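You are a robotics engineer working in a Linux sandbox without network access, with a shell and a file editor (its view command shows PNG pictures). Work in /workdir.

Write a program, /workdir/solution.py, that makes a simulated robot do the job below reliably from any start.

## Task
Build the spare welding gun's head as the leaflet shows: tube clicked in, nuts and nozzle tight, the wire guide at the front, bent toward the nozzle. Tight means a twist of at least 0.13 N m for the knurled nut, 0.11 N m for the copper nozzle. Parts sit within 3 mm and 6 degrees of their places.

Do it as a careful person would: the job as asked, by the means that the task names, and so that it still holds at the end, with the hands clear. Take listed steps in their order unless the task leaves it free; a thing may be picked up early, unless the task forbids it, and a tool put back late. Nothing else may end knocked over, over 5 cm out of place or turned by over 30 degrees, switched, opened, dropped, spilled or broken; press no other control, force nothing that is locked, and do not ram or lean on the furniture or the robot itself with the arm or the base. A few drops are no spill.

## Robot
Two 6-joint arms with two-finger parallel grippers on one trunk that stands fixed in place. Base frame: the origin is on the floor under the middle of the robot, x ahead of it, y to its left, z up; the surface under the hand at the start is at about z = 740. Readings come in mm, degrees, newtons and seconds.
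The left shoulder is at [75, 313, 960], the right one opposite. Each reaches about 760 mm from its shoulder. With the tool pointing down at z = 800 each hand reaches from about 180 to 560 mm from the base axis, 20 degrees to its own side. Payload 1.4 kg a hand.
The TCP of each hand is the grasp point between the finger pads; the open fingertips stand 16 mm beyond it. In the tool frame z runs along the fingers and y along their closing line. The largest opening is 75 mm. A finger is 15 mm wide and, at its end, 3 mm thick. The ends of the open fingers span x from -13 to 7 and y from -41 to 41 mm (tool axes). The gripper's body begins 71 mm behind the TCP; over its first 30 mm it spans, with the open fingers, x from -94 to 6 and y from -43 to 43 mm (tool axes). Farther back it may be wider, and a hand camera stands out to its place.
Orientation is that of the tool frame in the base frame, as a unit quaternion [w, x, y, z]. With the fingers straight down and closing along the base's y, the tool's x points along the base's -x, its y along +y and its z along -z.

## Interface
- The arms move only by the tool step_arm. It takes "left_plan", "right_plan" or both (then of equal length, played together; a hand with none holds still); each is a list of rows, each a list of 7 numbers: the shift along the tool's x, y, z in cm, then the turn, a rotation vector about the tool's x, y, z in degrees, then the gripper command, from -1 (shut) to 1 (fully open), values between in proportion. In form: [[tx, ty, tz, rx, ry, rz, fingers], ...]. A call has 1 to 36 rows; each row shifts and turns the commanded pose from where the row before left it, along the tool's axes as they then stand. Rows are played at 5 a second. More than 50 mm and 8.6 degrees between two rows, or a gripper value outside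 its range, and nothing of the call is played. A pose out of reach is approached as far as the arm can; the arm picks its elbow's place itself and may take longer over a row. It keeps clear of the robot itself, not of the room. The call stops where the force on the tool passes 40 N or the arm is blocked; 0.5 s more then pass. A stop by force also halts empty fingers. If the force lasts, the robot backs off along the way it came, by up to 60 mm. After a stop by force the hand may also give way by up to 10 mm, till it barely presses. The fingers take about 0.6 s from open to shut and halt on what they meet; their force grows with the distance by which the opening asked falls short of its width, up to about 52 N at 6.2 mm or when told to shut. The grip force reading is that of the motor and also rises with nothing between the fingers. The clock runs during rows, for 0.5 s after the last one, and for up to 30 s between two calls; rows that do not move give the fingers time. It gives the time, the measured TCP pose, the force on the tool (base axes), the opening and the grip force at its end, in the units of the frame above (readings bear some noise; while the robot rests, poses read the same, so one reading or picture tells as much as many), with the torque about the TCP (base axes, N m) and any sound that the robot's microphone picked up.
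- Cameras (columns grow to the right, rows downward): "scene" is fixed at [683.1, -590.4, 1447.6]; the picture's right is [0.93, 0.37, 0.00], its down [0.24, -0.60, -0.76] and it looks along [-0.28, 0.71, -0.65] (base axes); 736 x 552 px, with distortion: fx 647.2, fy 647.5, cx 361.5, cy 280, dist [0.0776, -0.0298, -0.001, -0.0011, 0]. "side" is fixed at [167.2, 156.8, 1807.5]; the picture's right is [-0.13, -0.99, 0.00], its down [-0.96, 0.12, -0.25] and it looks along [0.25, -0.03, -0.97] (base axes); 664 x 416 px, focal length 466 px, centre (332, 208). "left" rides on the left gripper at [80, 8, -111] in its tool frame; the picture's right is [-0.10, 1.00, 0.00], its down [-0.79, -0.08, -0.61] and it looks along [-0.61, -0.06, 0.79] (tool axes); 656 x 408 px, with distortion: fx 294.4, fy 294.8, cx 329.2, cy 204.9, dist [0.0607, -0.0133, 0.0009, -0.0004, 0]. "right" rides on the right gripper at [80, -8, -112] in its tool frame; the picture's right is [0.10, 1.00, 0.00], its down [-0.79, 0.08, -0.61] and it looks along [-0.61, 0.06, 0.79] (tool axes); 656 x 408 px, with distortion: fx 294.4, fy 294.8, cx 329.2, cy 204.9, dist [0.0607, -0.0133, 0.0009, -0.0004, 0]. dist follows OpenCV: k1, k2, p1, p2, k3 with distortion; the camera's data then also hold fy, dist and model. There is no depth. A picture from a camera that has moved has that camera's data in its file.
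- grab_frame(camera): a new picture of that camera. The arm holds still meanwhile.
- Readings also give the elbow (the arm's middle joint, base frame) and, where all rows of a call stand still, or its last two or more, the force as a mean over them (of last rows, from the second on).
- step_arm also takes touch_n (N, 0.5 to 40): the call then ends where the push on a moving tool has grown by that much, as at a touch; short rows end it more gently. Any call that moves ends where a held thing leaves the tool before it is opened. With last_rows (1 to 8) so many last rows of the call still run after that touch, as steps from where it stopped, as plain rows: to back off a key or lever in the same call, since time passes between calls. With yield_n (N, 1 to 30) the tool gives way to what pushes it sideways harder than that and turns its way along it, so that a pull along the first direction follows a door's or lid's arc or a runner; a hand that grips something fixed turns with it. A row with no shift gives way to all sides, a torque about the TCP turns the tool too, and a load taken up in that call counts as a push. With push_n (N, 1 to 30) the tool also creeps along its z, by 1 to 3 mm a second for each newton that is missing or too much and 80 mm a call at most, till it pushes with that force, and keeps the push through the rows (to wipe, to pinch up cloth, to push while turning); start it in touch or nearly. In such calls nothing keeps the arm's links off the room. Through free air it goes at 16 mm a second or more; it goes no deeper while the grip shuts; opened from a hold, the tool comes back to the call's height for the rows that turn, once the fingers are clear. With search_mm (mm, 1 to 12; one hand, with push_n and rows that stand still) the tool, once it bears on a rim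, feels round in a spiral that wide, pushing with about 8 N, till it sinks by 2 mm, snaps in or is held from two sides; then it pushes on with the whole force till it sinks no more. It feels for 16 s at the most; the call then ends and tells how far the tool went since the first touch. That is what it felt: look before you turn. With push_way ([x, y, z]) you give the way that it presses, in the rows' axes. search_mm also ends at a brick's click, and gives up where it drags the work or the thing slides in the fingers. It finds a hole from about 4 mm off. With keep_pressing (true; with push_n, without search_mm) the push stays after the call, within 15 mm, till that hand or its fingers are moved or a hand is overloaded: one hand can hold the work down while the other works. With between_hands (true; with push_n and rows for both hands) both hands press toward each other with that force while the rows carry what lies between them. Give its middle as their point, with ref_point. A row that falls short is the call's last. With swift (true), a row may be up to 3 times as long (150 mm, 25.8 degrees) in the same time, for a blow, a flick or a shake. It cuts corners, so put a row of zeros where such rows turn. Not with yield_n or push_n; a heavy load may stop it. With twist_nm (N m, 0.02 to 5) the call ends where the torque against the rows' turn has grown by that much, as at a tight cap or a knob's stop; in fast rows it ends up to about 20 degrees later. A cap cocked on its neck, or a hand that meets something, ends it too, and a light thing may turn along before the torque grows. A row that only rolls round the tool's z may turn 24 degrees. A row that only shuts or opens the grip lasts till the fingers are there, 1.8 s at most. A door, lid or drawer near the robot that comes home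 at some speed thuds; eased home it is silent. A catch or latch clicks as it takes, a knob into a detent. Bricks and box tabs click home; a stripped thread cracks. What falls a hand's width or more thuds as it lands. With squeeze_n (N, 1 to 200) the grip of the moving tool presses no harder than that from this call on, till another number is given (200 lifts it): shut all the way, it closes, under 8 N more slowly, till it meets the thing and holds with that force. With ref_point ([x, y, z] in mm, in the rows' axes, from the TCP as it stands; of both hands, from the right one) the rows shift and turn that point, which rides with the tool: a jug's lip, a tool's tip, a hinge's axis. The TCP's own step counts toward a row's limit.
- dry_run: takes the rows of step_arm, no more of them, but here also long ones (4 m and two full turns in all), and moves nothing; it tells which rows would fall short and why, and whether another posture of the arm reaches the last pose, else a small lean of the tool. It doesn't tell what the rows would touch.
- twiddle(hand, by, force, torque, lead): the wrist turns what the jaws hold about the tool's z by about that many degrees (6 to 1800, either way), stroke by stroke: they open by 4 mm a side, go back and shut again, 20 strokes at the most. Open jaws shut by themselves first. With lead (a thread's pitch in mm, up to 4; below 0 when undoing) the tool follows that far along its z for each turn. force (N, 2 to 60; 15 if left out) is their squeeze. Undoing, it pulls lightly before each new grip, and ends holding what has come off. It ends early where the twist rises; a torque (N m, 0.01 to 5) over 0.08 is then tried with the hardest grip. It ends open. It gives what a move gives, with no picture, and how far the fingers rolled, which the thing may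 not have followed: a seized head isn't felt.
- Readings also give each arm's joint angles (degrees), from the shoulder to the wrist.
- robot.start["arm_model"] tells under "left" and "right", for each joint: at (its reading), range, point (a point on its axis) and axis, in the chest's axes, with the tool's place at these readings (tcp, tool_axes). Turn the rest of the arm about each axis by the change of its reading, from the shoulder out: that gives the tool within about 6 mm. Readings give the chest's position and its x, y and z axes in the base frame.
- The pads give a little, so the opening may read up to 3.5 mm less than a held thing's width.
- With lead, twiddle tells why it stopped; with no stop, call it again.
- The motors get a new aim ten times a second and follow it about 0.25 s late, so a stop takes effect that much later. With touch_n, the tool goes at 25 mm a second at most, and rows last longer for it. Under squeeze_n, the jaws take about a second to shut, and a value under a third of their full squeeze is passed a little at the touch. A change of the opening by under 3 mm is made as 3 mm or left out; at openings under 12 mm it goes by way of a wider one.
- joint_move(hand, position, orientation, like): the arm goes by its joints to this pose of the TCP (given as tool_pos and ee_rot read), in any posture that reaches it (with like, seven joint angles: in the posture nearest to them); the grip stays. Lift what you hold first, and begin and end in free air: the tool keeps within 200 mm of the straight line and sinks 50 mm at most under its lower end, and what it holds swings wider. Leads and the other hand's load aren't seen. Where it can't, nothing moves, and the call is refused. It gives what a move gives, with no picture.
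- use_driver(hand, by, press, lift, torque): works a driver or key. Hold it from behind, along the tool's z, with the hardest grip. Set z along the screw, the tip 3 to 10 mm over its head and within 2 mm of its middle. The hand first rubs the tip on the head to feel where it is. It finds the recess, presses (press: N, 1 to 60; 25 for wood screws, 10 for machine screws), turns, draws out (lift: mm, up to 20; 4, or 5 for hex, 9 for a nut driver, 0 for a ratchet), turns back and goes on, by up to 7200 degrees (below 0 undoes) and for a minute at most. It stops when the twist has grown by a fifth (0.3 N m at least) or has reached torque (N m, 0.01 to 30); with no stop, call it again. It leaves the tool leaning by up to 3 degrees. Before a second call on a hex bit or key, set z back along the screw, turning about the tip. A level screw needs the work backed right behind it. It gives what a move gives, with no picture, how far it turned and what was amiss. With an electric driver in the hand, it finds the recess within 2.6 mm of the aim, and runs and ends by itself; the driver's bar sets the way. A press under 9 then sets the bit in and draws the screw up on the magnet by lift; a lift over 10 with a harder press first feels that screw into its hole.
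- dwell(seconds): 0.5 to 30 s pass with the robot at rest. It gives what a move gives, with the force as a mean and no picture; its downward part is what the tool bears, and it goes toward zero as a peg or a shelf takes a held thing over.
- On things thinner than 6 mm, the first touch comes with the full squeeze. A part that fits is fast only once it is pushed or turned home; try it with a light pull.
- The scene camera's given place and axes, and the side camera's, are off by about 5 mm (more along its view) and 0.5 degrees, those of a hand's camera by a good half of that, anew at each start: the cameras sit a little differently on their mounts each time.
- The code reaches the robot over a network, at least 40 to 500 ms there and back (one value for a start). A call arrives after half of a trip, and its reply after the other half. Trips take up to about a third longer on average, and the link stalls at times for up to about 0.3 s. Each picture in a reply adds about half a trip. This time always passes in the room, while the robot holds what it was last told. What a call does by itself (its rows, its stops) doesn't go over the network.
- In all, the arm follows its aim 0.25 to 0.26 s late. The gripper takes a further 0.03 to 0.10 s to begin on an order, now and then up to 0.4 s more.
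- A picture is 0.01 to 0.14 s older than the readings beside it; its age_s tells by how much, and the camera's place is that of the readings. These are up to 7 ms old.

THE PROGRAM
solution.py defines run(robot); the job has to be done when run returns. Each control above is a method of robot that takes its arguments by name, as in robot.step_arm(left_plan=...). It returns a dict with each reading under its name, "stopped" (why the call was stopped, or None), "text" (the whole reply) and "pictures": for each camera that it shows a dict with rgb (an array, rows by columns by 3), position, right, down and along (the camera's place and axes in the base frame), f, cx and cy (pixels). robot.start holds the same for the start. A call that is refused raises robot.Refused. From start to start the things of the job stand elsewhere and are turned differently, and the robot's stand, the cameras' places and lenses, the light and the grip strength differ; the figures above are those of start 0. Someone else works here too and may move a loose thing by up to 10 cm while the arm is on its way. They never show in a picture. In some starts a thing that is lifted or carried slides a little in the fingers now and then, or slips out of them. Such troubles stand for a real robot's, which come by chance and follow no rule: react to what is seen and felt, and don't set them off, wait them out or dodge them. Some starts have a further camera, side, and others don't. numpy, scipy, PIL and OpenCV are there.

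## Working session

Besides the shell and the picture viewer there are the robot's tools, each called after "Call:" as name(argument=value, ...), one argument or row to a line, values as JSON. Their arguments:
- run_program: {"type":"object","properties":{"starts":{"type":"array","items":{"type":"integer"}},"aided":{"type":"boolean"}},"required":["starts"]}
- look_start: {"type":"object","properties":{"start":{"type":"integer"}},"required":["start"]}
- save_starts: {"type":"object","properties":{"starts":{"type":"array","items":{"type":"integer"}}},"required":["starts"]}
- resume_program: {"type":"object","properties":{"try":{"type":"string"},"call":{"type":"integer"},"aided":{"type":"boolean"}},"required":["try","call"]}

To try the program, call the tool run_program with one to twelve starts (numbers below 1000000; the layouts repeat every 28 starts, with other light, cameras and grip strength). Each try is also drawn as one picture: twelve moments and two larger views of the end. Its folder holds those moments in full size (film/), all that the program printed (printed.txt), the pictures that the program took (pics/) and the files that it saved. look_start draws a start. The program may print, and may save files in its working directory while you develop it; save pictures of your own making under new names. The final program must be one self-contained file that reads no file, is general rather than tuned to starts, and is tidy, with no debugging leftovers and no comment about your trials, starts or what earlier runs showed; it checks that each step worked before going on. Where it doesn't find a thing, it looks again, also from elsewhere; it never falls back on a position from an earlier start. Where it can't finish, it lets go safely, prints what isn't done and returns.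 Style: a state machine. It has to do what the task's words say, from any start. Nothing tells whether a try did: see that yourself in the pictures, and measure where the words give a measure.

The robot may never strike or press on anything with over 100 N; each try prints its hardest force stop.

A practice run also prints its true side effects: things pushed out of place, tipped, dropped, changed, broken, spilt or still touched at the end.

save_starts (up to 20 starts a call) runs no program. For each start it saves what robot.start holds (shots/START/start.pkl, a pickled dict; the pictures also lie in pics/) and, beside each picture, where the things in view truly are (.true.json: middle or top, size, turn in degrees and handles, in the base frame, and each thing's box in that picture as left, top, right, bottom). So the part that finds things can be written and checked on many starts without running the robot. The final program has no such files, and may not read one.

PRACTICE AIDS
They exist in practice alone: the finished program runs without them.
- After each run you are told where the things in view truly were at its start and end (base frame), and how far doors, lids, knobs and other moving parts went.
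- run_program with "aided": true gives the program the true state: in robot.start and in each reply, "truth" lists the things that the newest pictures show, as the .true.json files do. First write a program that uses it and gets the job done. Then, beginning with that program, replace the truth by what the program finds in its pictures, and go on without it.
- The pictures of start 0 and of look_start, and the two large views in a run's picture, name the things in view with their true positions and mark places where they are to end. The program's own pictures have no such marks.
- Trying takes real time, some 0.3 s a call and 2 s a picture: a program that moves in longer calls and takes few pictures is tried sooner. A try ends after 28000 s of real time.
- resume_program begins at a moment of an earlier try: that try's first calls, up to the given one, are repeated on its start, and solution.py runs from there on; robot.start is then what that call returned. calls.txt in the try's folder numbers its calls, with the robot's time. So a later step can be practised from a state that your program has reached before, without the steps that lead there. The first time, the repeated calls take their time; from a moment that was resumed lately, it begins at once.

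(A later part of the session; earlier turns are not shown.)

```bash
cd /workdir; cat src/c_vision.py
```

```text
# ---------------------------------------------------------------------------------------------
# Pictures: colours, edges, and the fit of a shape to them
# ---------------------------------------------------------------------------------------------

GAMMA = 2.2


def ramp(x, zero, one):
    return np.clip((x - zero) / (one - zero), 0, 1)


def colour_maps(rgb):
    """How much each pixel looks like each material, judged against the table's wood."""
    logs = np.log(cv2.GaussianBlur(rgb.astype(np.float32), (0, 0), 0.9) + 6)
    tones = np.dstack([logs[..., 0] - logs[..., 1], logs[..., 2] - logs[..., 1], logs.mean(2)])
    wood = (np.abs(tones[..., 0] - 0.2) < 0.17) & (np.abs(tones[..., 1] + 0.42) < 0.16) & (tones[..., 2] > 3.9)
    tones -= np.median(tones[wood], 0) if wood.sum() > 2000 else (0.2, -0.41, 4.8)
    red, blue, light = np.moveaxis(tones, 2, 0)
    plain = ramp(red, -0.55, -0.42) * ramp(red, 0.15, 0.0) * ramp(blue, 0.72, 0.58)
    return {
        "green": ramp(red, -0.4, -0.65) * ramp(blue, 0.45, 0.25),
        "blue": ramp(red, -0.35, -0.55) * ramp(blue, 0.4, 0.6),
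        "red": ramp(red, 0.5, 0.7) * ramp(blue, -0.45, -0.3),
        "copper": ramp(red, 0.1, 0.22) * ramp(red, 0.85, 0.7) * ramp(blue, 0.1, 0.0),
        "brass": ramp(blue, -0.08, -0.2) * ramp(red, 0.32, 0.22) * ramp(red, -0.25, -0.12),
        "grey": plain * ramp(blue, 0.08, 0.17) * ramp(light, -0.8, -0.55),
        "dark": plain * ramp(blue, -0.05, 0.08) * ramp(light, -0.25, -0.55),
        "white": plain * ramp(red, -0.24, -0.18) * ramp(blue, 0.12, 0.2) * ramp(light, -0.1, 0.1),
        "wood": ramp(np.abs(red), 0.16, 0.1) * ramp(np.abs(blue), 0.17, 0.1) * ramp(light, -1.2, -0.9),
    }


class Picture:
    """Works in the camera's frame. Its screens are (shape, pose) pairs that may stand in the way."""

    def __init__(self, data):
        self.rgb = data["rgb"]
        self.size = np.array(self.rgb.shape[1::-1])
        self.focal = np.array([data["f"], data.get("fy", data["f"])])
        self.centre = np.array([data["cx"], data["cy"]]) - 0.5
        self.dist = np.array(data.get("dist", np.zeros(5)), float)
        self.light = cv2.GaussianBlur((self.rgb.astype(np.float32) / 128) ** GAMMA * 128, (0, 0), 0.6)
        self.colours = colour_maps(self.rgb)
        self.screens = []

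    def pixels(self, points):
        flat = np.clip(points[..., :2] / np.maximum(points[..., 2:], 1), -1.7, 1.7)
        x, y = flat[..., 0], flat[..., 1]
        k1, k2, p1, p2, k3 = self.dist
        r = x * x + y * y
        gain = 1 + r * (k1 + r * (k2 + r * k3))
        return np.stack([x * gain + 2 * p1 * x * y + p2 * (r + 2 * x * x),
                         y * gain + p1 * (r + 2 * y * y) + 2 * p2 * x * y], -1) * self.focal + self.centre

    def rays(self, pixels):
        rays = np.c_[(pixels - self.centre) / self.focal, np.ones(len(pixels))]
        for _ in range(5):
            rays[:, :2] += 0.9 * (pixels - self.pixels(rays)) / self.focal
        return rays

    def shows(self, shape, pose, points):
        """Which points of the shape are in the picture with nothing in front of them."""
        spots = apply(pose, points)
        seen = (spots[:, 2] > 30) & (np.abs(self.pixels(spots) - self.size / 2) < self.size / 2 - 5).all(1)
        seen[seen] = ~shape.hides(points[seen], inverse(pose)[:3, 3])
        for screen, place in self.screens:
            back = inverse(place)
            seen[seen] = ~screen.hides(apply(back, spots[seen]), back[:3, 3], 1.0, 2.5)
        return seen

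    def edge_offsets(self, pixels, normals, reach):
        """The strongest edges across each pixel: how far along the normal, and how clear (0 to 1)."""
        steps = np.arange(-reach - 1.5, reach + 1.51, 0.5)
        profile = 0
        for aside in (-1, 0, 1):
            line = (pixels + aside * normals[:, ::-1] * [-1, 1])[:, None] + steps[:, None] * normals[:, None]
            profile += cv2.remap(self.light, line.astype(np.float32), None, cv2.INTER_CUBIC,
                                 borderMode=cv2.BORDER_REPLICATE) / 3
        rise = profile[:, 2:] - profile[:, :-2]
        mean = rise.mean(2)
        slope = np.sqrt(mean ** 2 + 1.5 * ((rise - mean[..., None]) ** 2).sum(2))
        a, b, c = slope[:, :-2], slope[:, 1:-1], slope[:, 2:]
        contrast = b / GAMMA / (np.maximum(profile[:, 2:-2].mean(2), 4) / 128) ** (1 - 1 / GAMMA)
        contrast *= (b >= a) & (b > c)
        offsets = steps[2:-2] + 0.25 * (a - c) / np.minimum(a - 2 * b + c, -1e-6)
        best = np.argsort(-contrast, 1)[:, :2 + int(reach / 3)]
        return np.take_along_axis(offsets, best, 1), ramp(np.take_along_axis(contrast, best, 1), 2, 9)

    def edge_model(self, shape, pose):
        """Pixels and normals of the visible edges, and how they move with a twist of the shape."""
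        points, tangents = shape.edges(inverse(pose)[:3, 3])
        seen = self.shows(shape, pose, points)
        points, tangents = points[seen], tangents[seen]
        pixels = self.pixels(apply(pose, points))
        rates = np.stack([self.pixels(apply(pose, points + 0.1 * e)) - pixels for e in np.eye(3)], 1) * 10
        along = np.einsum("ni,nij->nj", tangents, rates)
        normals = along[:, ::-1] * [-1, 1] / (norm(along)[:, None] + 1e-9)
        pull = np.einsum("nij,nj->ni", rates, normals)
        long = norm(along) > 0.25 * norm(pull)
        return pixels[long], normals[long], np.c_[pull, np.cross(points, pull) * RAD][long]

    def colour_share(self, shape, pose):
        """The share of the visible surface that has the shape's colour, and the share that is visible."""
        points, normals, colours = shape.skin
        sight = inverse(pose)[:3, 3] - points
        facing = (normals * sight).sum(1) / norm(sight)
        front = facing > 0.1
        seen = front & self.shows(shape, pose, points + 0.3 * normals)
        x, y = self.pixels(apply(pose, points[seen])).round().astype(int).T
        likeness = np.array([self.colours[c][j, i] for c, i, j in zip(colours[seen], x, y)])
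        weight = facing[seen].sum() + 1e-9
        return (likeness @ facing[seen] / weight if seen.any() else 0.0), weight / facing[front].sum()

    def silhouette(self, solids, pose, size, corner=(0, 0)):
        mask = np.zeros(size[::-1], np.uint8)
        for solid in solids:
            spots = apply(pose, solid.corners)
            if spots[:, 2].min() > 5:
                outline = cv2.convexHull(((self.pixels(spots) - corner) * 8).astype(np.int32))
                cv2.fillConvexPoly(mask, outline, 1, cv2.LINE_8, 3)
        return mask


class Match:
    """The fit of a shape's edges to a picture, from a guess of its pose and that guess's covariance."""

    NOISE, STARTS = 0.6, 240

    def __init__(self, picture, shape, guess, spread):
        self.pose, self.samples, self.quality = guess, 0, 0.0
        self.firmness, self.pull = np.zeros((6, 6)), np.zeros(6)
        prior = np.linalg.inv(spread)
        rng = np.random.default_rng(1)
        for narrowing in (1.0, 0.25, 0.0, 0.0):
            pixels, normals, rates = picture.edge_model(shape, self.pose)
            if len(pixels) < 8:
                return
            blur = narrowing * np.sqrt(np.einsum("ni,ij,nj->n", rates, spread, rates)).mean()
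            offsets, clear = picture.edge_offsets(pixels, normals, round(min(2 + 3 * blur, 30)))
            starts = rng.multivariate_normal(np.zeros(6), spread, 1 + int(self.STARTS * min(blur / 3, 1)))
            starts[0] = 0
            home = untwist(inverse(self.pose) @ guess)
            step, weights, aims = self._descend(rates, offsets, clear, narrowing * starts, home, prior, blur)
            self.pose = self.pose @ twist(step)
        self.samples, self.quality = len(pixels), weights.mean()
        weights = weights / self.NOISE ** 2
        self.firmness = rates.T @ (rates * weights[:, None])
        self.pull = rates.T @ (weights * (aims - rates @ step))

    def _descend(self, rates, offsets, clear, steps, home, prior, blur):
        squares = (rates[:, :, None] * rates[:, None]).reshape(-1, 36)
        for width in np.geomspace(min(0.7 + 0.5 * blur, 3.5), 0.6, 7):
            near = clear * np.exp(-0.5 * ((offsets - (steps @ rates.T)[..., None]) / width) ** 2)
            found = near.sum(2)
            weights = found / (found + 0.12)
            aims = (near * offsets).sum(2) / (found + 1e-12)
            away = steps - home
            score = 0.5 * np.log1p(found / 0.25).sum(1) - 0.5 * ((away @ prior) * away).sum(1)
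            keep = np.argsort(-score)[:1 + int(0.6 * len(steps))]
            weights, aims = weights[keep], aims[keep]
            trust = weights / max(width, self.NOISE) ** 2
            steps = np.linalg.solve((trust @ squares).reshape(-1, 6, 6) + prior,
                                    ((trust * aims) @ rates + prior @ home)[..., None])[..., 0]
        return steps[0], weights[0], aims[0]
```

```bash
cd /workdir; cat src/d_world.py
```

```text
# ---------------------------------------------------------------------------------------------
# The estimate of the room: one Kalman filter over the arms' errors and the things' poses
# ---------------------------------------------------------------------------------------------

TABLE_HEIGHT = 740.0
FINGERS, PALM, OPEN_JAWS = {side: finger_shape(side) for side in (-1, 1)}, palm_shape(), open_jaws_shape()


def variances(*sigmas):
    return np.diag(np.square(np.array(sigmas, float)))


class Node:
    """An uncertain pose; span names its six numbers in the filter."""

    def __init__(self, pose, span):
        self.pose, self.span = pose, span


class Belief:
    def __init__(self):
        self.cov, self.nodes = np.zeros((0, 0)), []

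    def add(self, pose, cov):
        self.cov = np.pad(self.cov, (0, 6))
        self.nodes.append(Node(pose, slice(len(self.cov) - 6, len(self.cov))))
        self.reset(self.nodes[-1], pose, cov)
        return self.nodes[-1]

    def reset(self, node, pose, cov):
        self.fade(node, 0.0, cov)
        node.pose = pose

    def fade(self, node, keep, cov):
        self.cov[node.span] *= keep
        self.cov[:, node.span] *= keep
        self.cov[node.span, node.span] += (1 - keep ** 2) * cov

    def loosen(self, node, cov):
        self.cov[node.span, node.span] += cov

    def rates(self, chain):
        """The twist of a chain's end, in the gun's frame, for each number of the filter."""
        rates = np.zeros((6, len(self.cov)))
        for node, pose in chain:
            rates[:, node.span] = adjoint(pose)
        return rates

    def fuse(self, relation, pose, firmness, pull):
        """Takes in a measured pose; relation() gives its expected value and that value's rates."""
        moved = np.zeros(len(self.cov))
        for _ in range(3):
            expected, rates = relation()
            gap = untwist(inverse(pose) @ expected) - rates @ moved
            gain = self.cov @ rates.T @ np.linalg.inv(np.eye(6) + firmness @ rates @ self.cov @ rates.T)
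            step = gain @ (pull - firmness @ gap) - moved
            for node in self.nodes:
                node.pose = node.pose @ twist(step[node.span])
            moved += step
        self.cov -= gain @ firmness @ rates @ self.cov
        self.cov = (self.cov + self.cov.T) / 2


class ArmModel:
    """Where the tool and its camera truly are for given joint readings."""

    SWAY = variances(0.7, 0.9, 0.7, 0.13, 0.13, 0.13)

    def __init__(self, hand, belief, base):
        self.hand, self.belief, self.base = hand, belief, base
        self.foot = belief.add(arm_foot(hand), variances(4, 4, 4, 0.6, 0.6, 0.6))
        self.flaws = []
        for axis, sigma in zip((2, 1, 1, 1, 0, 2), (1.2, 1.2, 1.5, 3.0, 1.5, 1.5)):
            self.flaws.append(belief.add(np.eye(4), variances(0.7, 0.4, 1.2, *np.where(np.arange(3) == axis, sigma, 0.15))))
        self.flaws.append(belief.add(np.eye(4), self.SWAY))
        self.mount = belief.add(camera_mount(hand), variances(2.5, 2.5, 4, 0.35, 0.35, 0.35))
        self.q, self.gap = None, FULL_GAP

    def follow(self, q, gap):
        """The part of the error that the joints don't explain, such as their play, changes as the arm moves."""
        if self.q is not None:
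            keep = math.exp(-norm(q - self.q) / 30)
            sway = self.flaws[-1]
            sway.pose = blend(np.eye(4), sway.pose, keep)
            self.belief.fade(sway, min(keep, 0.8) if norm(q - self.q) > 0.3 else keep, self.SWAY)
        self.q, self.gap = q, gap

    def poses(self, q):
        foot = self.base.pose @ self.foot.pose
        return [foot @ pose for pose in links(self.hand, q, [flaw.pose for flaw in self.flaws])]

    def chain(self):
        return [(self.base, self.base.pose), (self.foot, self.base.pose @ self.foot.pose),
                *zip(self.flaws, self.poses(self.q))]

    def camera_chain(self):
        chain = self.chain()
        return chain + [(self.mount, chain[-1][1] @ self.mount.pose)]

    @property
    def tool(self):
        return self.poses(self.q)[-1]

    @property
    def camera(self):
        return self.tool @ self.mount.pose

    @property
    def home(self):
        """Where the arm's foot stands."""
        return (self.base.pose @ self.foot.pose)[:3, 3]

    def joints(self, tool, rounds=3):
        aim = inverse(self.base.pose @ self.foot.pose) @ tool
        for _ in range(rounds):
            aim = aim @ inverse(self.poses(joints_for(self.hand, aim))[-1]) @ tool
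        return joints_for(self.hand, aim)

    def gripper(self, tool, gap):
        return [(PALM, tool)] + [(FINGERS[side], tool @ shift(y=side * gap / 2)) for side in FINGERS]


class Thing:
    """Rests are the ways it can lie on the table, each with the turn after which it looks the same."""

    def __init__(self, name, shape, rests):
        self.name, self.shape, self.rests = name, shape, rests
        self.node = None
        self.known = self.fitted = False
        self.holder = None

    def chain(self):
        if self.holder is None:
            return [(self.node, self.node.pose)]
        chain = self.holder.chain()
        return chain + [(self.node, chain[-1][1] @ self.node.pose)]

    @property
    def pose(self):
        return self.chain()[-1][1]


def on_table(pose, slide, spin, lift=0.2, tip=0.2):
    """Covariance, in a thing's own frame, of sliding and spinning on a level surface."""
    A = np.kron(np.eye(2), pose[:3, :3].T)
    return A @ variances(slide, slide, lift, tip, tip, spin) @ A.T


class View(Picture):
    """A picture of a hand's camera, tied to the estimate of the room."""

    def __init__(self, data, arm, belief, things, arms):
        super().__init__(data)
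        self.arm, self.belief, self.things, self.arms = arm, belief, things, arms

    def _screen_for(self, thing):
        bodies = [(t.shape, t.pose) for t in self.things if t.known and t is not thing]
        bodies += [body for arm in self.arms for body in arm.gripper(arm.tool, arm.gap)]
        back = inverse(self.arm.camera)
        self.screens = [(shape, back @ pose) for shape, pose in bodies]

    def _relation(self, chain):
        camera = self.arm.camera_chain()
        rates = self.belief.rates(chain) - self.belief.rates(camera)
        return inverse(camera[-1][1]) @ chain[-1][1], adjoint(inverse(chain[-1][1])) @ rates

    def _fuse(self, chain, match):
        eye = inverse(match.pose)[:3, 3]
        floor = variances(0.12, 0.12, 0.12, 0.1, 0.1, 0.1)
        floor[:3, :3] += np.outer(eye, eye) * 0.003 ** 2
        soften = np.linalg.inv(np.eye(6) + match.firmness @ floor)
        self.belief.fuse(lambda: self._relation(chain()), match.pose, soften @ match.firmness, soften @ match.pull)

    def spread(self, chain):
        pose, rates = self._relation(chain)
        return pose, 2.0 * rates @ self.belief.cov @ rates.T + variances(0.3, 0.3, 0.3, 0.2, 0.2, 0.2)

    def measure_jaws(self):
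        self.screens = []
        match = Match(self, OPEN_JAWS, *self.spread(self.arm.chain()))
        if match.quality > 0.6:
            self._fuse(self.arm.chain, match)
        return match.quality > 0.6

    def showing(self, thing):
        """How many of the thing's edge samples the picture should show."""
        self._screen_for(thing)
        return len(self.edge_model(thing.shape, inverse(self.arm.camera) @ thing.pose)[0])

    def measure(self, thing, guess=None, least=0.55):
        """Refines the estimate with the thing's edges; false if it isn't where it is expected."""
        self._screen_for(thing)
        match = Match(self, thing.shape, *(guess or self.spread(thing.chain())))
        match.colour, match.shown = self.colour_share(thing.shape, match.pose)
        self.last = match
        if match.samples < 15 or match.quality < least or match.colour < min(0.45, 2 * (0.8 - match.quality)):
            return False
        self._fuse(thing.chain, match)
        return True

    def on_level(self, pixels, height):
        camera = self.arm.camera
        rays = self.rays(np.atleast_2d(pixels)) @ camera[:3, :3].T
        return camera[:3, 3] + rays * (height - camera[2, 3]) / np.minimum(rays[:, 2:], -1e-3)

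    def _free(self):
        """The pixels in which no known thing can hide the one looked for."""
        hidden = np.zeros(self.size[::-1], np.uint8)
        for shape, pose in self.screens:
            hidden |= self.silhouette([s for s in shape.solids if s.colour != "wood"], pose, self.size)
        return 1 - cv2.dilate(hidden, np.ones((5, 5))).astype(np.float32)

    def _candidates(self, shape, rests):
        """Poses on the table whose outline covers a patch of the shape's colours, the best first."""
        free = self._free()
        maps = (free * np.max([self.colours[solid.colour] for solid in shape.solids], 0), free,
                free * (1 - np.maximum(self.colours["wood"], self.colours["brass"])))
        blobs = np.uint8(free * self.colours[shape.solids[0].colour] > 0.5)
        _, _, stats, centres = cv2.connectedComponentsWithStats(cv2.morphologyEx(blobs, cv2.MORPH_CLOSE, np.ones((3, 3))))
        found = []
        for area, centre in zip(stats[1:, cv2.CC_STAT_AREA], centres[1:]):
            covers = [c for rest in rests if area > 25 for c in self._covers(shape, *rest, area, centre, maps)]
            found += sorted(covers, key=lambda c: -c[0])[:3]
        return sorted((c for c in found if c[0] > 0.35), key=lambda c: -c[0])

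    def _covers(self, shape, rest, period, area, centre, maps):
        camera = self.arm.camera
        points, _, colours = shape.skin
        middle = apply(rest, points[colours == shape.solids[0].colour].mean(0))
        spot = self.on_level(centre, middle[2])[0]
        if norm(spot - camera[:3, 3]) > 750:
            return
        for yaw in np.arange(0, period, 12):
            pose = shift(*spot) @ turn(2, yaw) @ shift(*-middle) @ rest
            corners = self.pixels(apply(inverse(camera) @ pose, shape.corners))
            corner = np.floor(corners.min(0) - 6)
            size = np.ceil(corners.max(0) + 7 - corner).astype(int)
            mask = self.silhouette(shape.solids, inverse(camera) @ pose, size, corner)
            if size.max() > 600 or not 0.12 < area / (mask.sum() + 1) < 2.5:
                continue
            reach = 3 + size.max() // 5
            ring = cv2.dilate(mask, np.ones((11, 11))) - cv2.dilate(mask, np.ones((3, 3)))
            covered, shown, foreign = (
                cv2.matchTemplate(cv2.warpAffine(image, np.c_[np.eye(2), reach - corner], (size + 2 * reach).tolist()),
                                  np.float32(kernel / kernel.sum()), cv2.TM_CCORR)
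                for image, kernel in zip(maps, (mask, mask, ring)))
            _, best, _, place = cv2.minMaxLoc(covered / (0.7 * shown + 0.3) * (1 - 0.9 * foreign))
            best *= min(1, 1.5 * mask.sum() / area)
            yield best, shift(*self.on_level(centre + place - reach, middle[2])[0] - spot) @ pose

    def find(self, thing, rests):
        """Searches the table for a thing; gives its pose and the guess from which to measure it."""
        self._screen_for(thing)
        vivid = thing.shape.solids[0].colour in ("green", "blue", "red")
        best, back = (0.16 if vivid else 0.3, None), inverse(self.arm.camera)
        for cover, pose in self._candidates(thing.shape, rests)[:6]:
            eye = inverse(back @ pose)[:3, 3]
            spread = on_table(pose, 0.008 * norm(eye), 7, 1.5, 2.5)
            spread[:3, :3] += np.outer(eye, eye) * 0.02 ** 2
            match = Match(self, thing.shape, back @ pose, spread)
            merit = match.quality * cover * self.colour_share(thing.shape, match.pose)[0]
            if match.samples >= 15 and match.quality > 0.62 and merit > best[0]:
                best = merit, (pose, (match.pose, spread / 9))
        self.merit = best[0]
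        return best[1]

    def find_sheet(self, sheet, width):
        """The pose of a sheet that stands on the table, from the line where white meets wood."""
        self._screen_for(sheet)
        rim = (self._free() * self.colours["white"] > 0.5) & (cv2.dilate(self.colours["wood"], np.ones((5, 5))) > 0.8)
        spots = self.on_level(np.argwhere(rim)[:, ::-1], 0)[:, :2]
        spots = spots[norm(spots - self.arm.camera[:2, 3]) < 750]
        best = (60, None)
        for yaw in np.arange(-50, 51.0) if len(spots) else ():
            along, away = (spots @ turn(2, yaw)[:2, :2]).T
            counts, marks = np.histogram(away, np.arange(-1500, 1500, 3))
            line = marks[np.convolve(counts, np.ones(3), "same").argmax()] + 1.5
            on_line = np.sort(along[np.abs(away - line) < 5])
            if len(on_line) > best[0]:
                ends = on_line[[4, -5]]
                best = len(on_line), turn(2, yaw) @ shift(ends.mean(), line) if abs(np.ptp(ends) - width) < 35 else None
        return best[1]
```

```bash
cd /workdir; cat src/e_motion.py src/f_parts.py
```

```text
# ---------------------------------------------------------------------------------------------
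# Moving the arms
# ---------------------------------------------------------------------------------------------

CAMERA_BODY, WRIST_BODY, FOREARM_BODY = camera_shape(), wrist_shape(), forearm_shape()
STIFFNESS = np.array([80, 80, 80, 10, 10, 10]) * 1000 * RAD ** 2
PARKED = np.array([-35.0, -12.0, 100.0, 65.0, 90.0, 0.0])


class Trouble(Exception):
    """A step did not work."""


class Arm(ArmModel):
    """The motors lag behind their command, so both the command and the readings are kept."""

    def __init__(self, hand, room):
        super().__init__(hand, room.belief, room.base)
        self.room, self.load, self.opening = room, None, FULL_GAP
        self.read()
        self.command = self.aim = self.q
        self.push = 0.0

    def reading(self, name):
        return np.array(self.room.readings[f"{self.hand}_{name}"])

    def read(self):
        T = shift(*self.reading("tool_pos"))
        T[:3, :3] = Rotation.from_quat(np.roll(self.reading("ee_rot"), -1)).as_matrix()
        self.follow(joints_for(self.hand, inverse(arm_foot(self.hand)) @ T), float(self.reading("finger_gap")))

    def bodies(self, q, gap):
        poses = self.poses(q)
        bodies = self.gripper(poses[-1], gap) + [(CAMERA_BODY, poses[-1]), (WRIST_BODY, poses[3]), (FOREARM_BODY, poses[2])]
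        return bodies + ([(self.load.shape, poses[-1] @ self.load.node.pose)] if self.load else [])

    def height(self, q, gap):
        return np.min([shape.height(poses) for shape, poses in self.bodies(q, gap)], 0)

    def clearance(self, q, gap, points, most):
        """For each row of joint angles, how far the arm and its load stay from the points."""
        return np.min([shape.clearance(poses, points, most) for shape, poses in self.bodies(q, gap)], 0)

    def step(self, rows, **options):
        """Plays rows of shifts (mm) and turns; gives the reason of a stop, if any."""
        grip = 2 * self.opening / FULL_GAP - 1
        plan = [[*map(float, np.array(row) * [0.1, 0.1, 0.1, 1, 1, 1]), float(grip)] for row in rows]
        return self.room.call("step_arm", **{f"{self.hand}_plan": plan}, **options)["stopped"]

    def still(self, rows=1, **options):
        return self.step(np.zeros((rows, 6)), **options)

    def set_opening(self, opening, **options):
        self.opening = min(opening, FULL_GAP)
        self.still(**options)

    def play(self, path, pace=44.0, spin=7.8, **options):
        """Takes the command through these joint angles, by at most pace (mm) and spin (degrees) a row."""
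        knots = np.vstack([self.command, path])
        dense = np.vstack([np.linspace(a, b, 12, endpoint=False) for a, b in zip(knots, knots[1:])] + [knots[-1:]])
        poses = links(self.hand, dense)[-1]
        moves = inverse(poses[:-1]) @ poses[1:]
        effort = np.maximum(norm(moves[:, :3, 3]) / pace, Rotation.from_matrix(moves[:, :3, :3]).magnitude() / RAD / spin)
        done = np.r_[0, np.cumsum(effort + 1e-9)]
        rates = np.ones(math.ceil(done[-1]))
        if len(rates) > 2:
            rates = np.r_[0.5, rates[1:], 0.7, 0.3]
        marks = np.r_[0, np.cumsum(rates)] / rates.sum() * done[-1]
        stations = np.stack([np.interp(marks, done, column) for column in dense.T], 1)
        poses = links(self.hand, stations)[-1]
        rows = [untwist(move) for move in inverse(poses[:-1]) @ poses[1:]]
        for first in range(0, len(rows), 36):
            stopped = self.step(rows[first:first + 36], **options)
            self.command = self.aim = self.q if stopped else stations[min(first + 36, len(rows))]
            self.push = 0.0
            if stopped:
                return stopped
        return None

    def line(self, start, goal):
        count = 2 + int(norm(goal[:3, 3] - start[:3, 3]) / 12)
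        return self.joints(np.array([blend(start, goal, s) for s in np.linspace(0, 1, count)]))

    def give(self, q):
        """How far the soft joints yield (degrees) for each newton with which the tool presses down."""
        heights = self.poses(q[..., None, :] + 0.01 * np.eye(7, 6))[-1][..., 2, 3]
        return (heights[..., 6:] - heights[..., :6]) / 0.01 / STIFFNESS

    def glide(self, *goals, pace=15.0, gain=1.0, push=0.0, **options):
        """Moves straight through poses, ending with a downward push (N). The command keeps its lead
        over the last aim, and makes up for a share (gain) of what the tool has fallen short of that aim."""
        start = self.aim + gain * (self.q - self.aim)
        stations = (self.poses(start)[-1],) + goals
        path = np.vstack([self.line(a, b)[1:] for a, b in zip(stations, goals)])
        lead = self.command - start - self.push * self.give(start)
        pushes = np.linspace(self.push, push, len(path) + 1)[1:, None]
        stopped = self.play(path + lead + pushes * self.give(path), pace, **options)
        if not stopped:
            self.aim, self.push = path[-1], push
        return stopped

    def settle(self, goal, across, along, tries=5):
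        """Corrects the command until the tool is within across (level) and along (upright) mm of a pose."""
        for attempt in range(tries + 1):
            miss = self.tool[:3, 3] - goal[:3, 3]
            tilt = norm(untwist(inverse(goal) @ self.tool)[3:])
            if norm(miss[:2]) < across and abs(miss[2]) < along and tilt < 1.0:
                return True
            if attempt < tries and self.glide(goal, gain=0.8):
                break
        return False

    def resync(self):
        """Sets the command to where the tool is."""
        T = arm_foot(self.hand) @ links(self.hand, self.q)[-1]
        self.command = self.aim = self.q
        self.push = 0.0
        self.room.call("joint_move", hand=self.hand, position=T[:3, 3].tolist(),
                       orientation=np.roll(Rotation.from_matrix(T[:3, :3]).as_quat(), 1).tolist(),
                       like=np.insert(self.q, 2, 0).tolist())

    def route(self, goal):
        """The lowest way to these joint angles, raised at the shoulder, that stays clear of everything."""
        points = self.room.obstacles()
        gap = self.gap if self.load else max(self.gap, self.opening)
        best = (-np.inf, None)
        for lifts in sorted(((a, b) for a in (0, 6, 13, 22, 33) for b in (0, 6, 13, 22, 33)), key=sum):
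            raised = [np.clip(q + np.array([0, -1, 0, 0.8, 0, 0]) * lift, *JOINT_RANGE.T) for q, lift in zip((self.q, goal), lifts)]
            knots = [self.q, *raised, goal]
            path = np.vstack([np.linspace(a, b, 2 + int(np.abs(b - a).max() / 2)) for a, b in zip(knots, knots[1:])])
            tips = self.poses(path)[-1][:, :3, 3]
            gaps = np.minimum(self.clearance(path, gap, points, 30), self.height(path, gap))
            wanted = np.minimum(gaps[0] + 0.2 * norm(tips - tips[0]), gaps[-1] + 0.2 * norm(tips - tips[-1])) - 2
            spare = (gaps - np.minimum(wanted, 25)).min()
            best = max(best, (spare, knots[1:]), key=lambda b: b[0])
            if spare >= 0:
                break
        if best[0] < -8:
            raise Trouble(f"no clear way for the {self.hand} arm")
        return best[1]

    def travel(self, goal):
        if self.play(self.route(goal)):
            self.resync()
            raise Trouble(f"the {self.hand} arm was stopped on its way")

    def park(self):
        if np.abs(self.q - PARKED).max() > 5:
            self.travel(PARKED)


class Room:
    """The robot, its latest readings, and everything that is known about the things."""

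    def __init__(self, robot):
        self.robot, self.readings = robot, dict(robot.start)
        self.belief = Belief()
        self.base = self.belief.add(shift(z=-TABLE_HEIGHT), variances(0.1, 0.1, 3, 0.1, 0.1, 0.1))
        self.arms = [Arm(hand, self) for hand in HANDS]
        self.things = []

    def add(self, thing):
        thing.node = self.belief.add(np.eye(4), np.zeros((6, 6)))
        self.things.append(thing)
        return thing

    def call(self, name, **arguments):
        reply = getattr(self.robot, name)(**arguments)
        self.readings.update(reply)
        for arm in self.arms:
            arm.read()
        return reply

    def obstacles(self, without=None):
        bodies = [t for t in self.things if t.known and t.holder is None and t is not without]
        return np.vstack([np.zeros((0, 3))] + [apply(t.pose, np.vstack([t.shape.skin[0], t.shape.corners])) for t in bodies])

    def view(self, arm):
        reply = self.call("grab_frame", camera=arm.hand)
        return View(reply["pictures"][arm.hand], arm, self.belief, self.things, self.arms)


# ---------------------------------------------------------------------------------------------
# The parts, the ways to hold them, and the choice of hand and grasp
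# ---------------------------------------------------------------------------------------------

UPRIGHT, ON_SIDE, UPSIDE_DOWN = np.eye(4), turn(0, 90), turn(0, 180)
STANDOFF, MOVE_COST = 40.0, 9.0
TILTS, DEPTHS = [*range(-170, 30, 10), *range(25, 60, 5), *range(60, 181, 10)], (0, 4, 7, 10, 12, 14, 16)
SQUARE, SWINGING = [(0, 18), (0, 9)], [(0, 11)]
SKEWED = SQUARE + [(skew, 14 + 0.6 * abs(skew)) for skew in (-45, -36, -24, -12, 12, 24, 36, 45)]


class Part(Thing):
    """A hold is a point of the part, the azimuths to come from, the width there and a cost.
    The part goes to place, on its host, by sinking from rise mm above it; it looks the same when
    turned by period."""

    def __init__(self, name, kind, shape, rests, period, holds, host, place, rise):
        super().__init__(name, shape, [(shift(z=-shape.height(pose)) @ pose, p) for pose, p in rests])
        self.kind, self.host, self.place, self.rise = kind, host, place, rise
        self.turns = turn(2, np.arange(0, 360, period))
        ways = [(shift(*point), tool_axes(azimuth, tilt) @ shift(x=2, z=-depth), width, cost + 0.25 * depth)
                for point, azimuths, width, cost in holds for azimuth in azimuths for tilt in TILTS for depth in DEPTHS]
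        self.holds, self.hands, self.widths, self.costs = (np.array(column) for column in zip(*ways))
        lifts = 2.2 - FINGERS[1].height(self.holds @ self.hands)
        lifts *= (lifts > 0) & (lifts < 5) & (norm(self.hands[:, :3, 3]) > 13)
        self.hands, self.costs = shift(z=lifts) @ self.hands, self.costs + 0.25 * lifts

    @property
    def goal(self):
        """Its place, given where its host truly sits."""
        return self.place if self.host is None else self.host.pose @ inverse(self.host.place) @ self.place


def parts_in_order():
    """The leaflet's steps."""
    parts, level = [], SEAT
    for name, colour, height in (("collimator lens", "green", 12), ("focus lens", "blue", 12), ("seal frame", "dark", 9),
                                 ("cover glass", "red", 12), ("front plate", "grey", 12)):
        boss, middle = name == "front plate", (0, 0, height / 2)
        parts.append(Part(name, "plate", plate_shape(colour, height, boss),
                          [(UPRIGHT, 180), (ON_SIDE, 360 if boss else 180)] + [(UPSIDE_DOWN, 180)] * boss, 180,
                          [(middle, (0,), 40, 0), ((-18, 0, height / 2), (0,), 40, 6), (middle, (90,), 72, 3)],
                          None, shift(z=level), STUD_TOP - level))
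        level += height
    front, socket = parts[-1], level - 6
    nuts = [Part("knurled nut", "nut", nut_shape(), [(UPRIGHT, 1), (ON_SIDE, 360), (UPSIDE_DOWN, 1)], 15,
                 [((0, 0, 15), (0,), 20, 0), ((0, 0, 19), (0,), 20, 1)], None, shift(x=x, z=level), STUD_TOP - level)
            for x in (-STUD_X, STUD_X)]
    tube = Part("scale tube", "tube", tube_shape(), [(ON_SIDE, 360)], 15,
                [((0, 0, 50), (0,), 15, 0)], front, shift(z=socket), 18)
    guide = Part("guide arm", "arm", guide_arm_shape(), [(UPRIGHT, 360)], 360,
                 [((0, -30, 6), (90, 270), 17.7, 0), ((0, 0, 6), (90, 270), 27.5, 1), ((0, -15.7, 6), (0, 180), 58.9, 2),
                  ((-12, 0, 9), (90, 270), 3.5, 8), ((12, 0, 9), (90, 270), 3.5, 8)], front, shift(z=level), 65)
    nozzle = Part("copper nozzle", "nozzle", nozzle_shape(), [(UPRIGHT, 1), (turn(0, 108), 360)], 15,
                  [((0, 0, 7), (0,), 22, 0)], tube, shift(z=socket + 63), 8)
    wire = Part("wire guide", "wire", wire_guide_shape(), [(turn(1, 90), 360), (turn(1, -90), 360)], 360,
                [((0, 0, 29), (0, 90, 180, 270), 12.5, 0)], guide, shift(y=SOCKET_Y, z=socket), 18)
    return parts + nuts + [tube, guide, nozzle, wire]


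def backed_off(tool, upward, distance=STANDOFF):
    """The open hand comes and goes along its fingers or, where that is blocked, from above."""
    return shift(z=distance) @ tool if upward else tool @ shift(z=-distance)


class Reach:
    """What each grasp of a part costs one arm at one pose. There is a row for each turn of the part that looks
    the same and each style of the jaws: their skew, to which a flat part turns as they shut, and their extra opening.
    The slow test for room around the hand is made on demand."""

    def __init__(self, room, arm, part, pose, rise, styles, fitting=False):
        self.room, self.arm, self.part, self.pose, self.rise = room, arm, part, pose, rise
        self.turns = np.repeat(part.turns, len(styles), 0)
        skews, extras = np.tile(styles, (len(part.turns), 1)).T[..., None]
        self.tools = pose @ self.turns[:, None] @ part.holds @ turn(2, skews) @ part.hands
        self.openings = np.minimum(part.widths + extras, FULL_GAP)
        self.skews = np.broadcast_to(np.abs(skews), self.openings.shape)
        tilts = 180 - lean(self.tools)
        self.own = self.skews / 6 + (tilts / 32) ** 2 + fitting * 14 * ramp(tilts, 32, 52)
        self.costs, self.upward = np.full(tilts.shape, np.inf), np.zeros(tilts.shape, bool)
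        self.tested = False
        able = (FINGERS[1].height(self.tools) > 0) & (CAMERA_BODY.height(self.tools) > 0) & (tilts < 105)
        able &= (self.skews == 0) | (part.widths < 50)
        self.costs[able] = self.own[able] + self._cost(joint_room(arm.joints(self.tools[able], 0)), 12)

    @staticmethod
    def _cost(free, clear):
        return np.where((clear > 0.8) & (free > 3), 6 / np.maximum(clear, 0.8) + 50 / np.maximum(free, 3), np.inf)

    def test(self):
        arm, able = self.arm, np.isfinite(self.costs)
        others = self.room.obstacles(self.part)
        with_part = np.vstack([others, apply(self.pose, self.part.shape.skin[0])])

        def cost_at(moved, points):
            q, gaps = arm.joints(moved(self.tools[able]), 1), self.openings[able]
            return self._cost(joint_room(q), np.minimum(arm.clearance(q, gaps, points, 12), 2 * arm.height(q, gaps) - 1.5))

        self.costs[able] = cost_at(lambda T: T, with_part)
        able = np.isfinite(self.costs)
        outs = np.array([np.maximum(*(cost_at(lambda T: backed_off(T, upward, d), with_part) for d in (18, STANDOFF))) + upward
                         for upward in (False, True)])
        risen = cost_at(lambda T: shift(z=self.rise + 10) @ T, others)
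        self.costs[able] = self.own[able] + np.max([self.costs[able], outs.min(0), risen], 0)
        self.upward[able] = outs.argmin(0)
        self.tested = True


class Move:
    """One arm takes a part by one grasp, and either sets it down at a stop or, with none, fits it."""

    def __init__(self, start, end, k, fitting):
        self.arm, self.part = start.arm, start.part
        first, second = start.costs[:, k].argmin(), end.costs[:, k].argmin()
        self.approach, self.opening = inverse(start.pose) @ start.tools[first, k], start.openings[first, k]
        self.grasp, self.width = start.turns[first] @ self.part.holds[k] @ self.part.hands[k], self.part.widths[k]
        self.skew, self.lift, self.release = start.skews[first, k], start.rise + 10, end.openings[second, k]
        self.in_upward, self.out_upward = start.upward[first, k], end.upward[second, k]
        self.spin = end.turns[second] @ inverse(start.turns[first])
        self.stop = None if fitting else end.pose

    @property
    def goal(self):
        return (self.part.goal if self.stop is None else self.stop) @ self.spin


def cheapest_way(part, places):
    """Places hold a Reach for each arm; gives the cost and the moves from the first place to the last."""
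    costs = np.array([[reach.costs.min(0) for reach in place] for place in places]).reshape(len(places), -1)
    own = np.tile(part.costs, len(HANDS)) + MOVE_COST
    togo, ways = np.r_[np.full(len(places) - 1, np.inf), 0], [[] for _ in places]
    for _ in range(3):
        ends = (costs + togo[:, None]).argmin(0)
        totals = costs + own + (costs + togo[:, None]).min(0)
        ways = [[(i, ends[k], *divmod(k, len(part.costs)))] + ways[ends[k]] if totals[i, k] < togo[i] else ways[i]
                for i, k in enumerate(totals.argmin(1))]
        togo = np.minimum(togo, totals.min(1))
    return togo[0], [(places[i][arm], places[j][arm], grasp) for i, j, arm, grasp in ways[0]]


def next_move(room, part, stops):
    """The first move of the best way to a part's place; a way by the table is sought if the direct one is poor."""
    def place(*where):
        return [Reach(room, arm, part, *where) for arm in room.arms]

    flat, raised = part.kind in ("plate", "arm") and abs(part.pose[2, 2]) > 0.9, part.shape.height(part.pose) > 4
    places = [place(part.pose, 22 * raised, SKEWED if flat else SQUARE), place(part.goal, part.rise, SQUARE, True)]
    for poses in ([], stops):
        places[1:1] = [place(pose, 10, SQUARE[:1]) for pose in poses]
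        while True:
            cost, way = cheapest_way(part, places)
            untested = {reach for move in way for reach in move[:2] if not reach.tested}
            if not untested:
                break
            for reach in untested:
                reach.test()
        if cost < 2 * MOVE_COST + 12:
            break
    move = Move(*way[0], len(way) == 1) if way else None
    return move, cost, way


def table_stops(room, part, ground):
    """Poses in which a part may be set down: on free spots amid the points known to be table."""
    grid = np.mgrid[-400:400:15, -300:300:15].reshape(2, -1).T
    sides = ConvexHull(ground).equations
    grid = grid[(grid @ sides[:, :2].T + sides[:, 2]).max(1) < 0]
    gaps = cKDTree(room.obstacles(part)[:, :2]).query(grid)[0]
    spots = {tuple(grid[(norm(grid - apply(room.base.pose, (370, y, 0))[:2]) + 5 * np.maximum(75 - gaps, 0)).argmin()])
             for y in (-170, 0, 170)}
    return [shift(*spot) @ turn(2, yaw) @ rest for spot in spots for rest, period in part.rests
            for yaw in np.arange(0, period, 20)]
```

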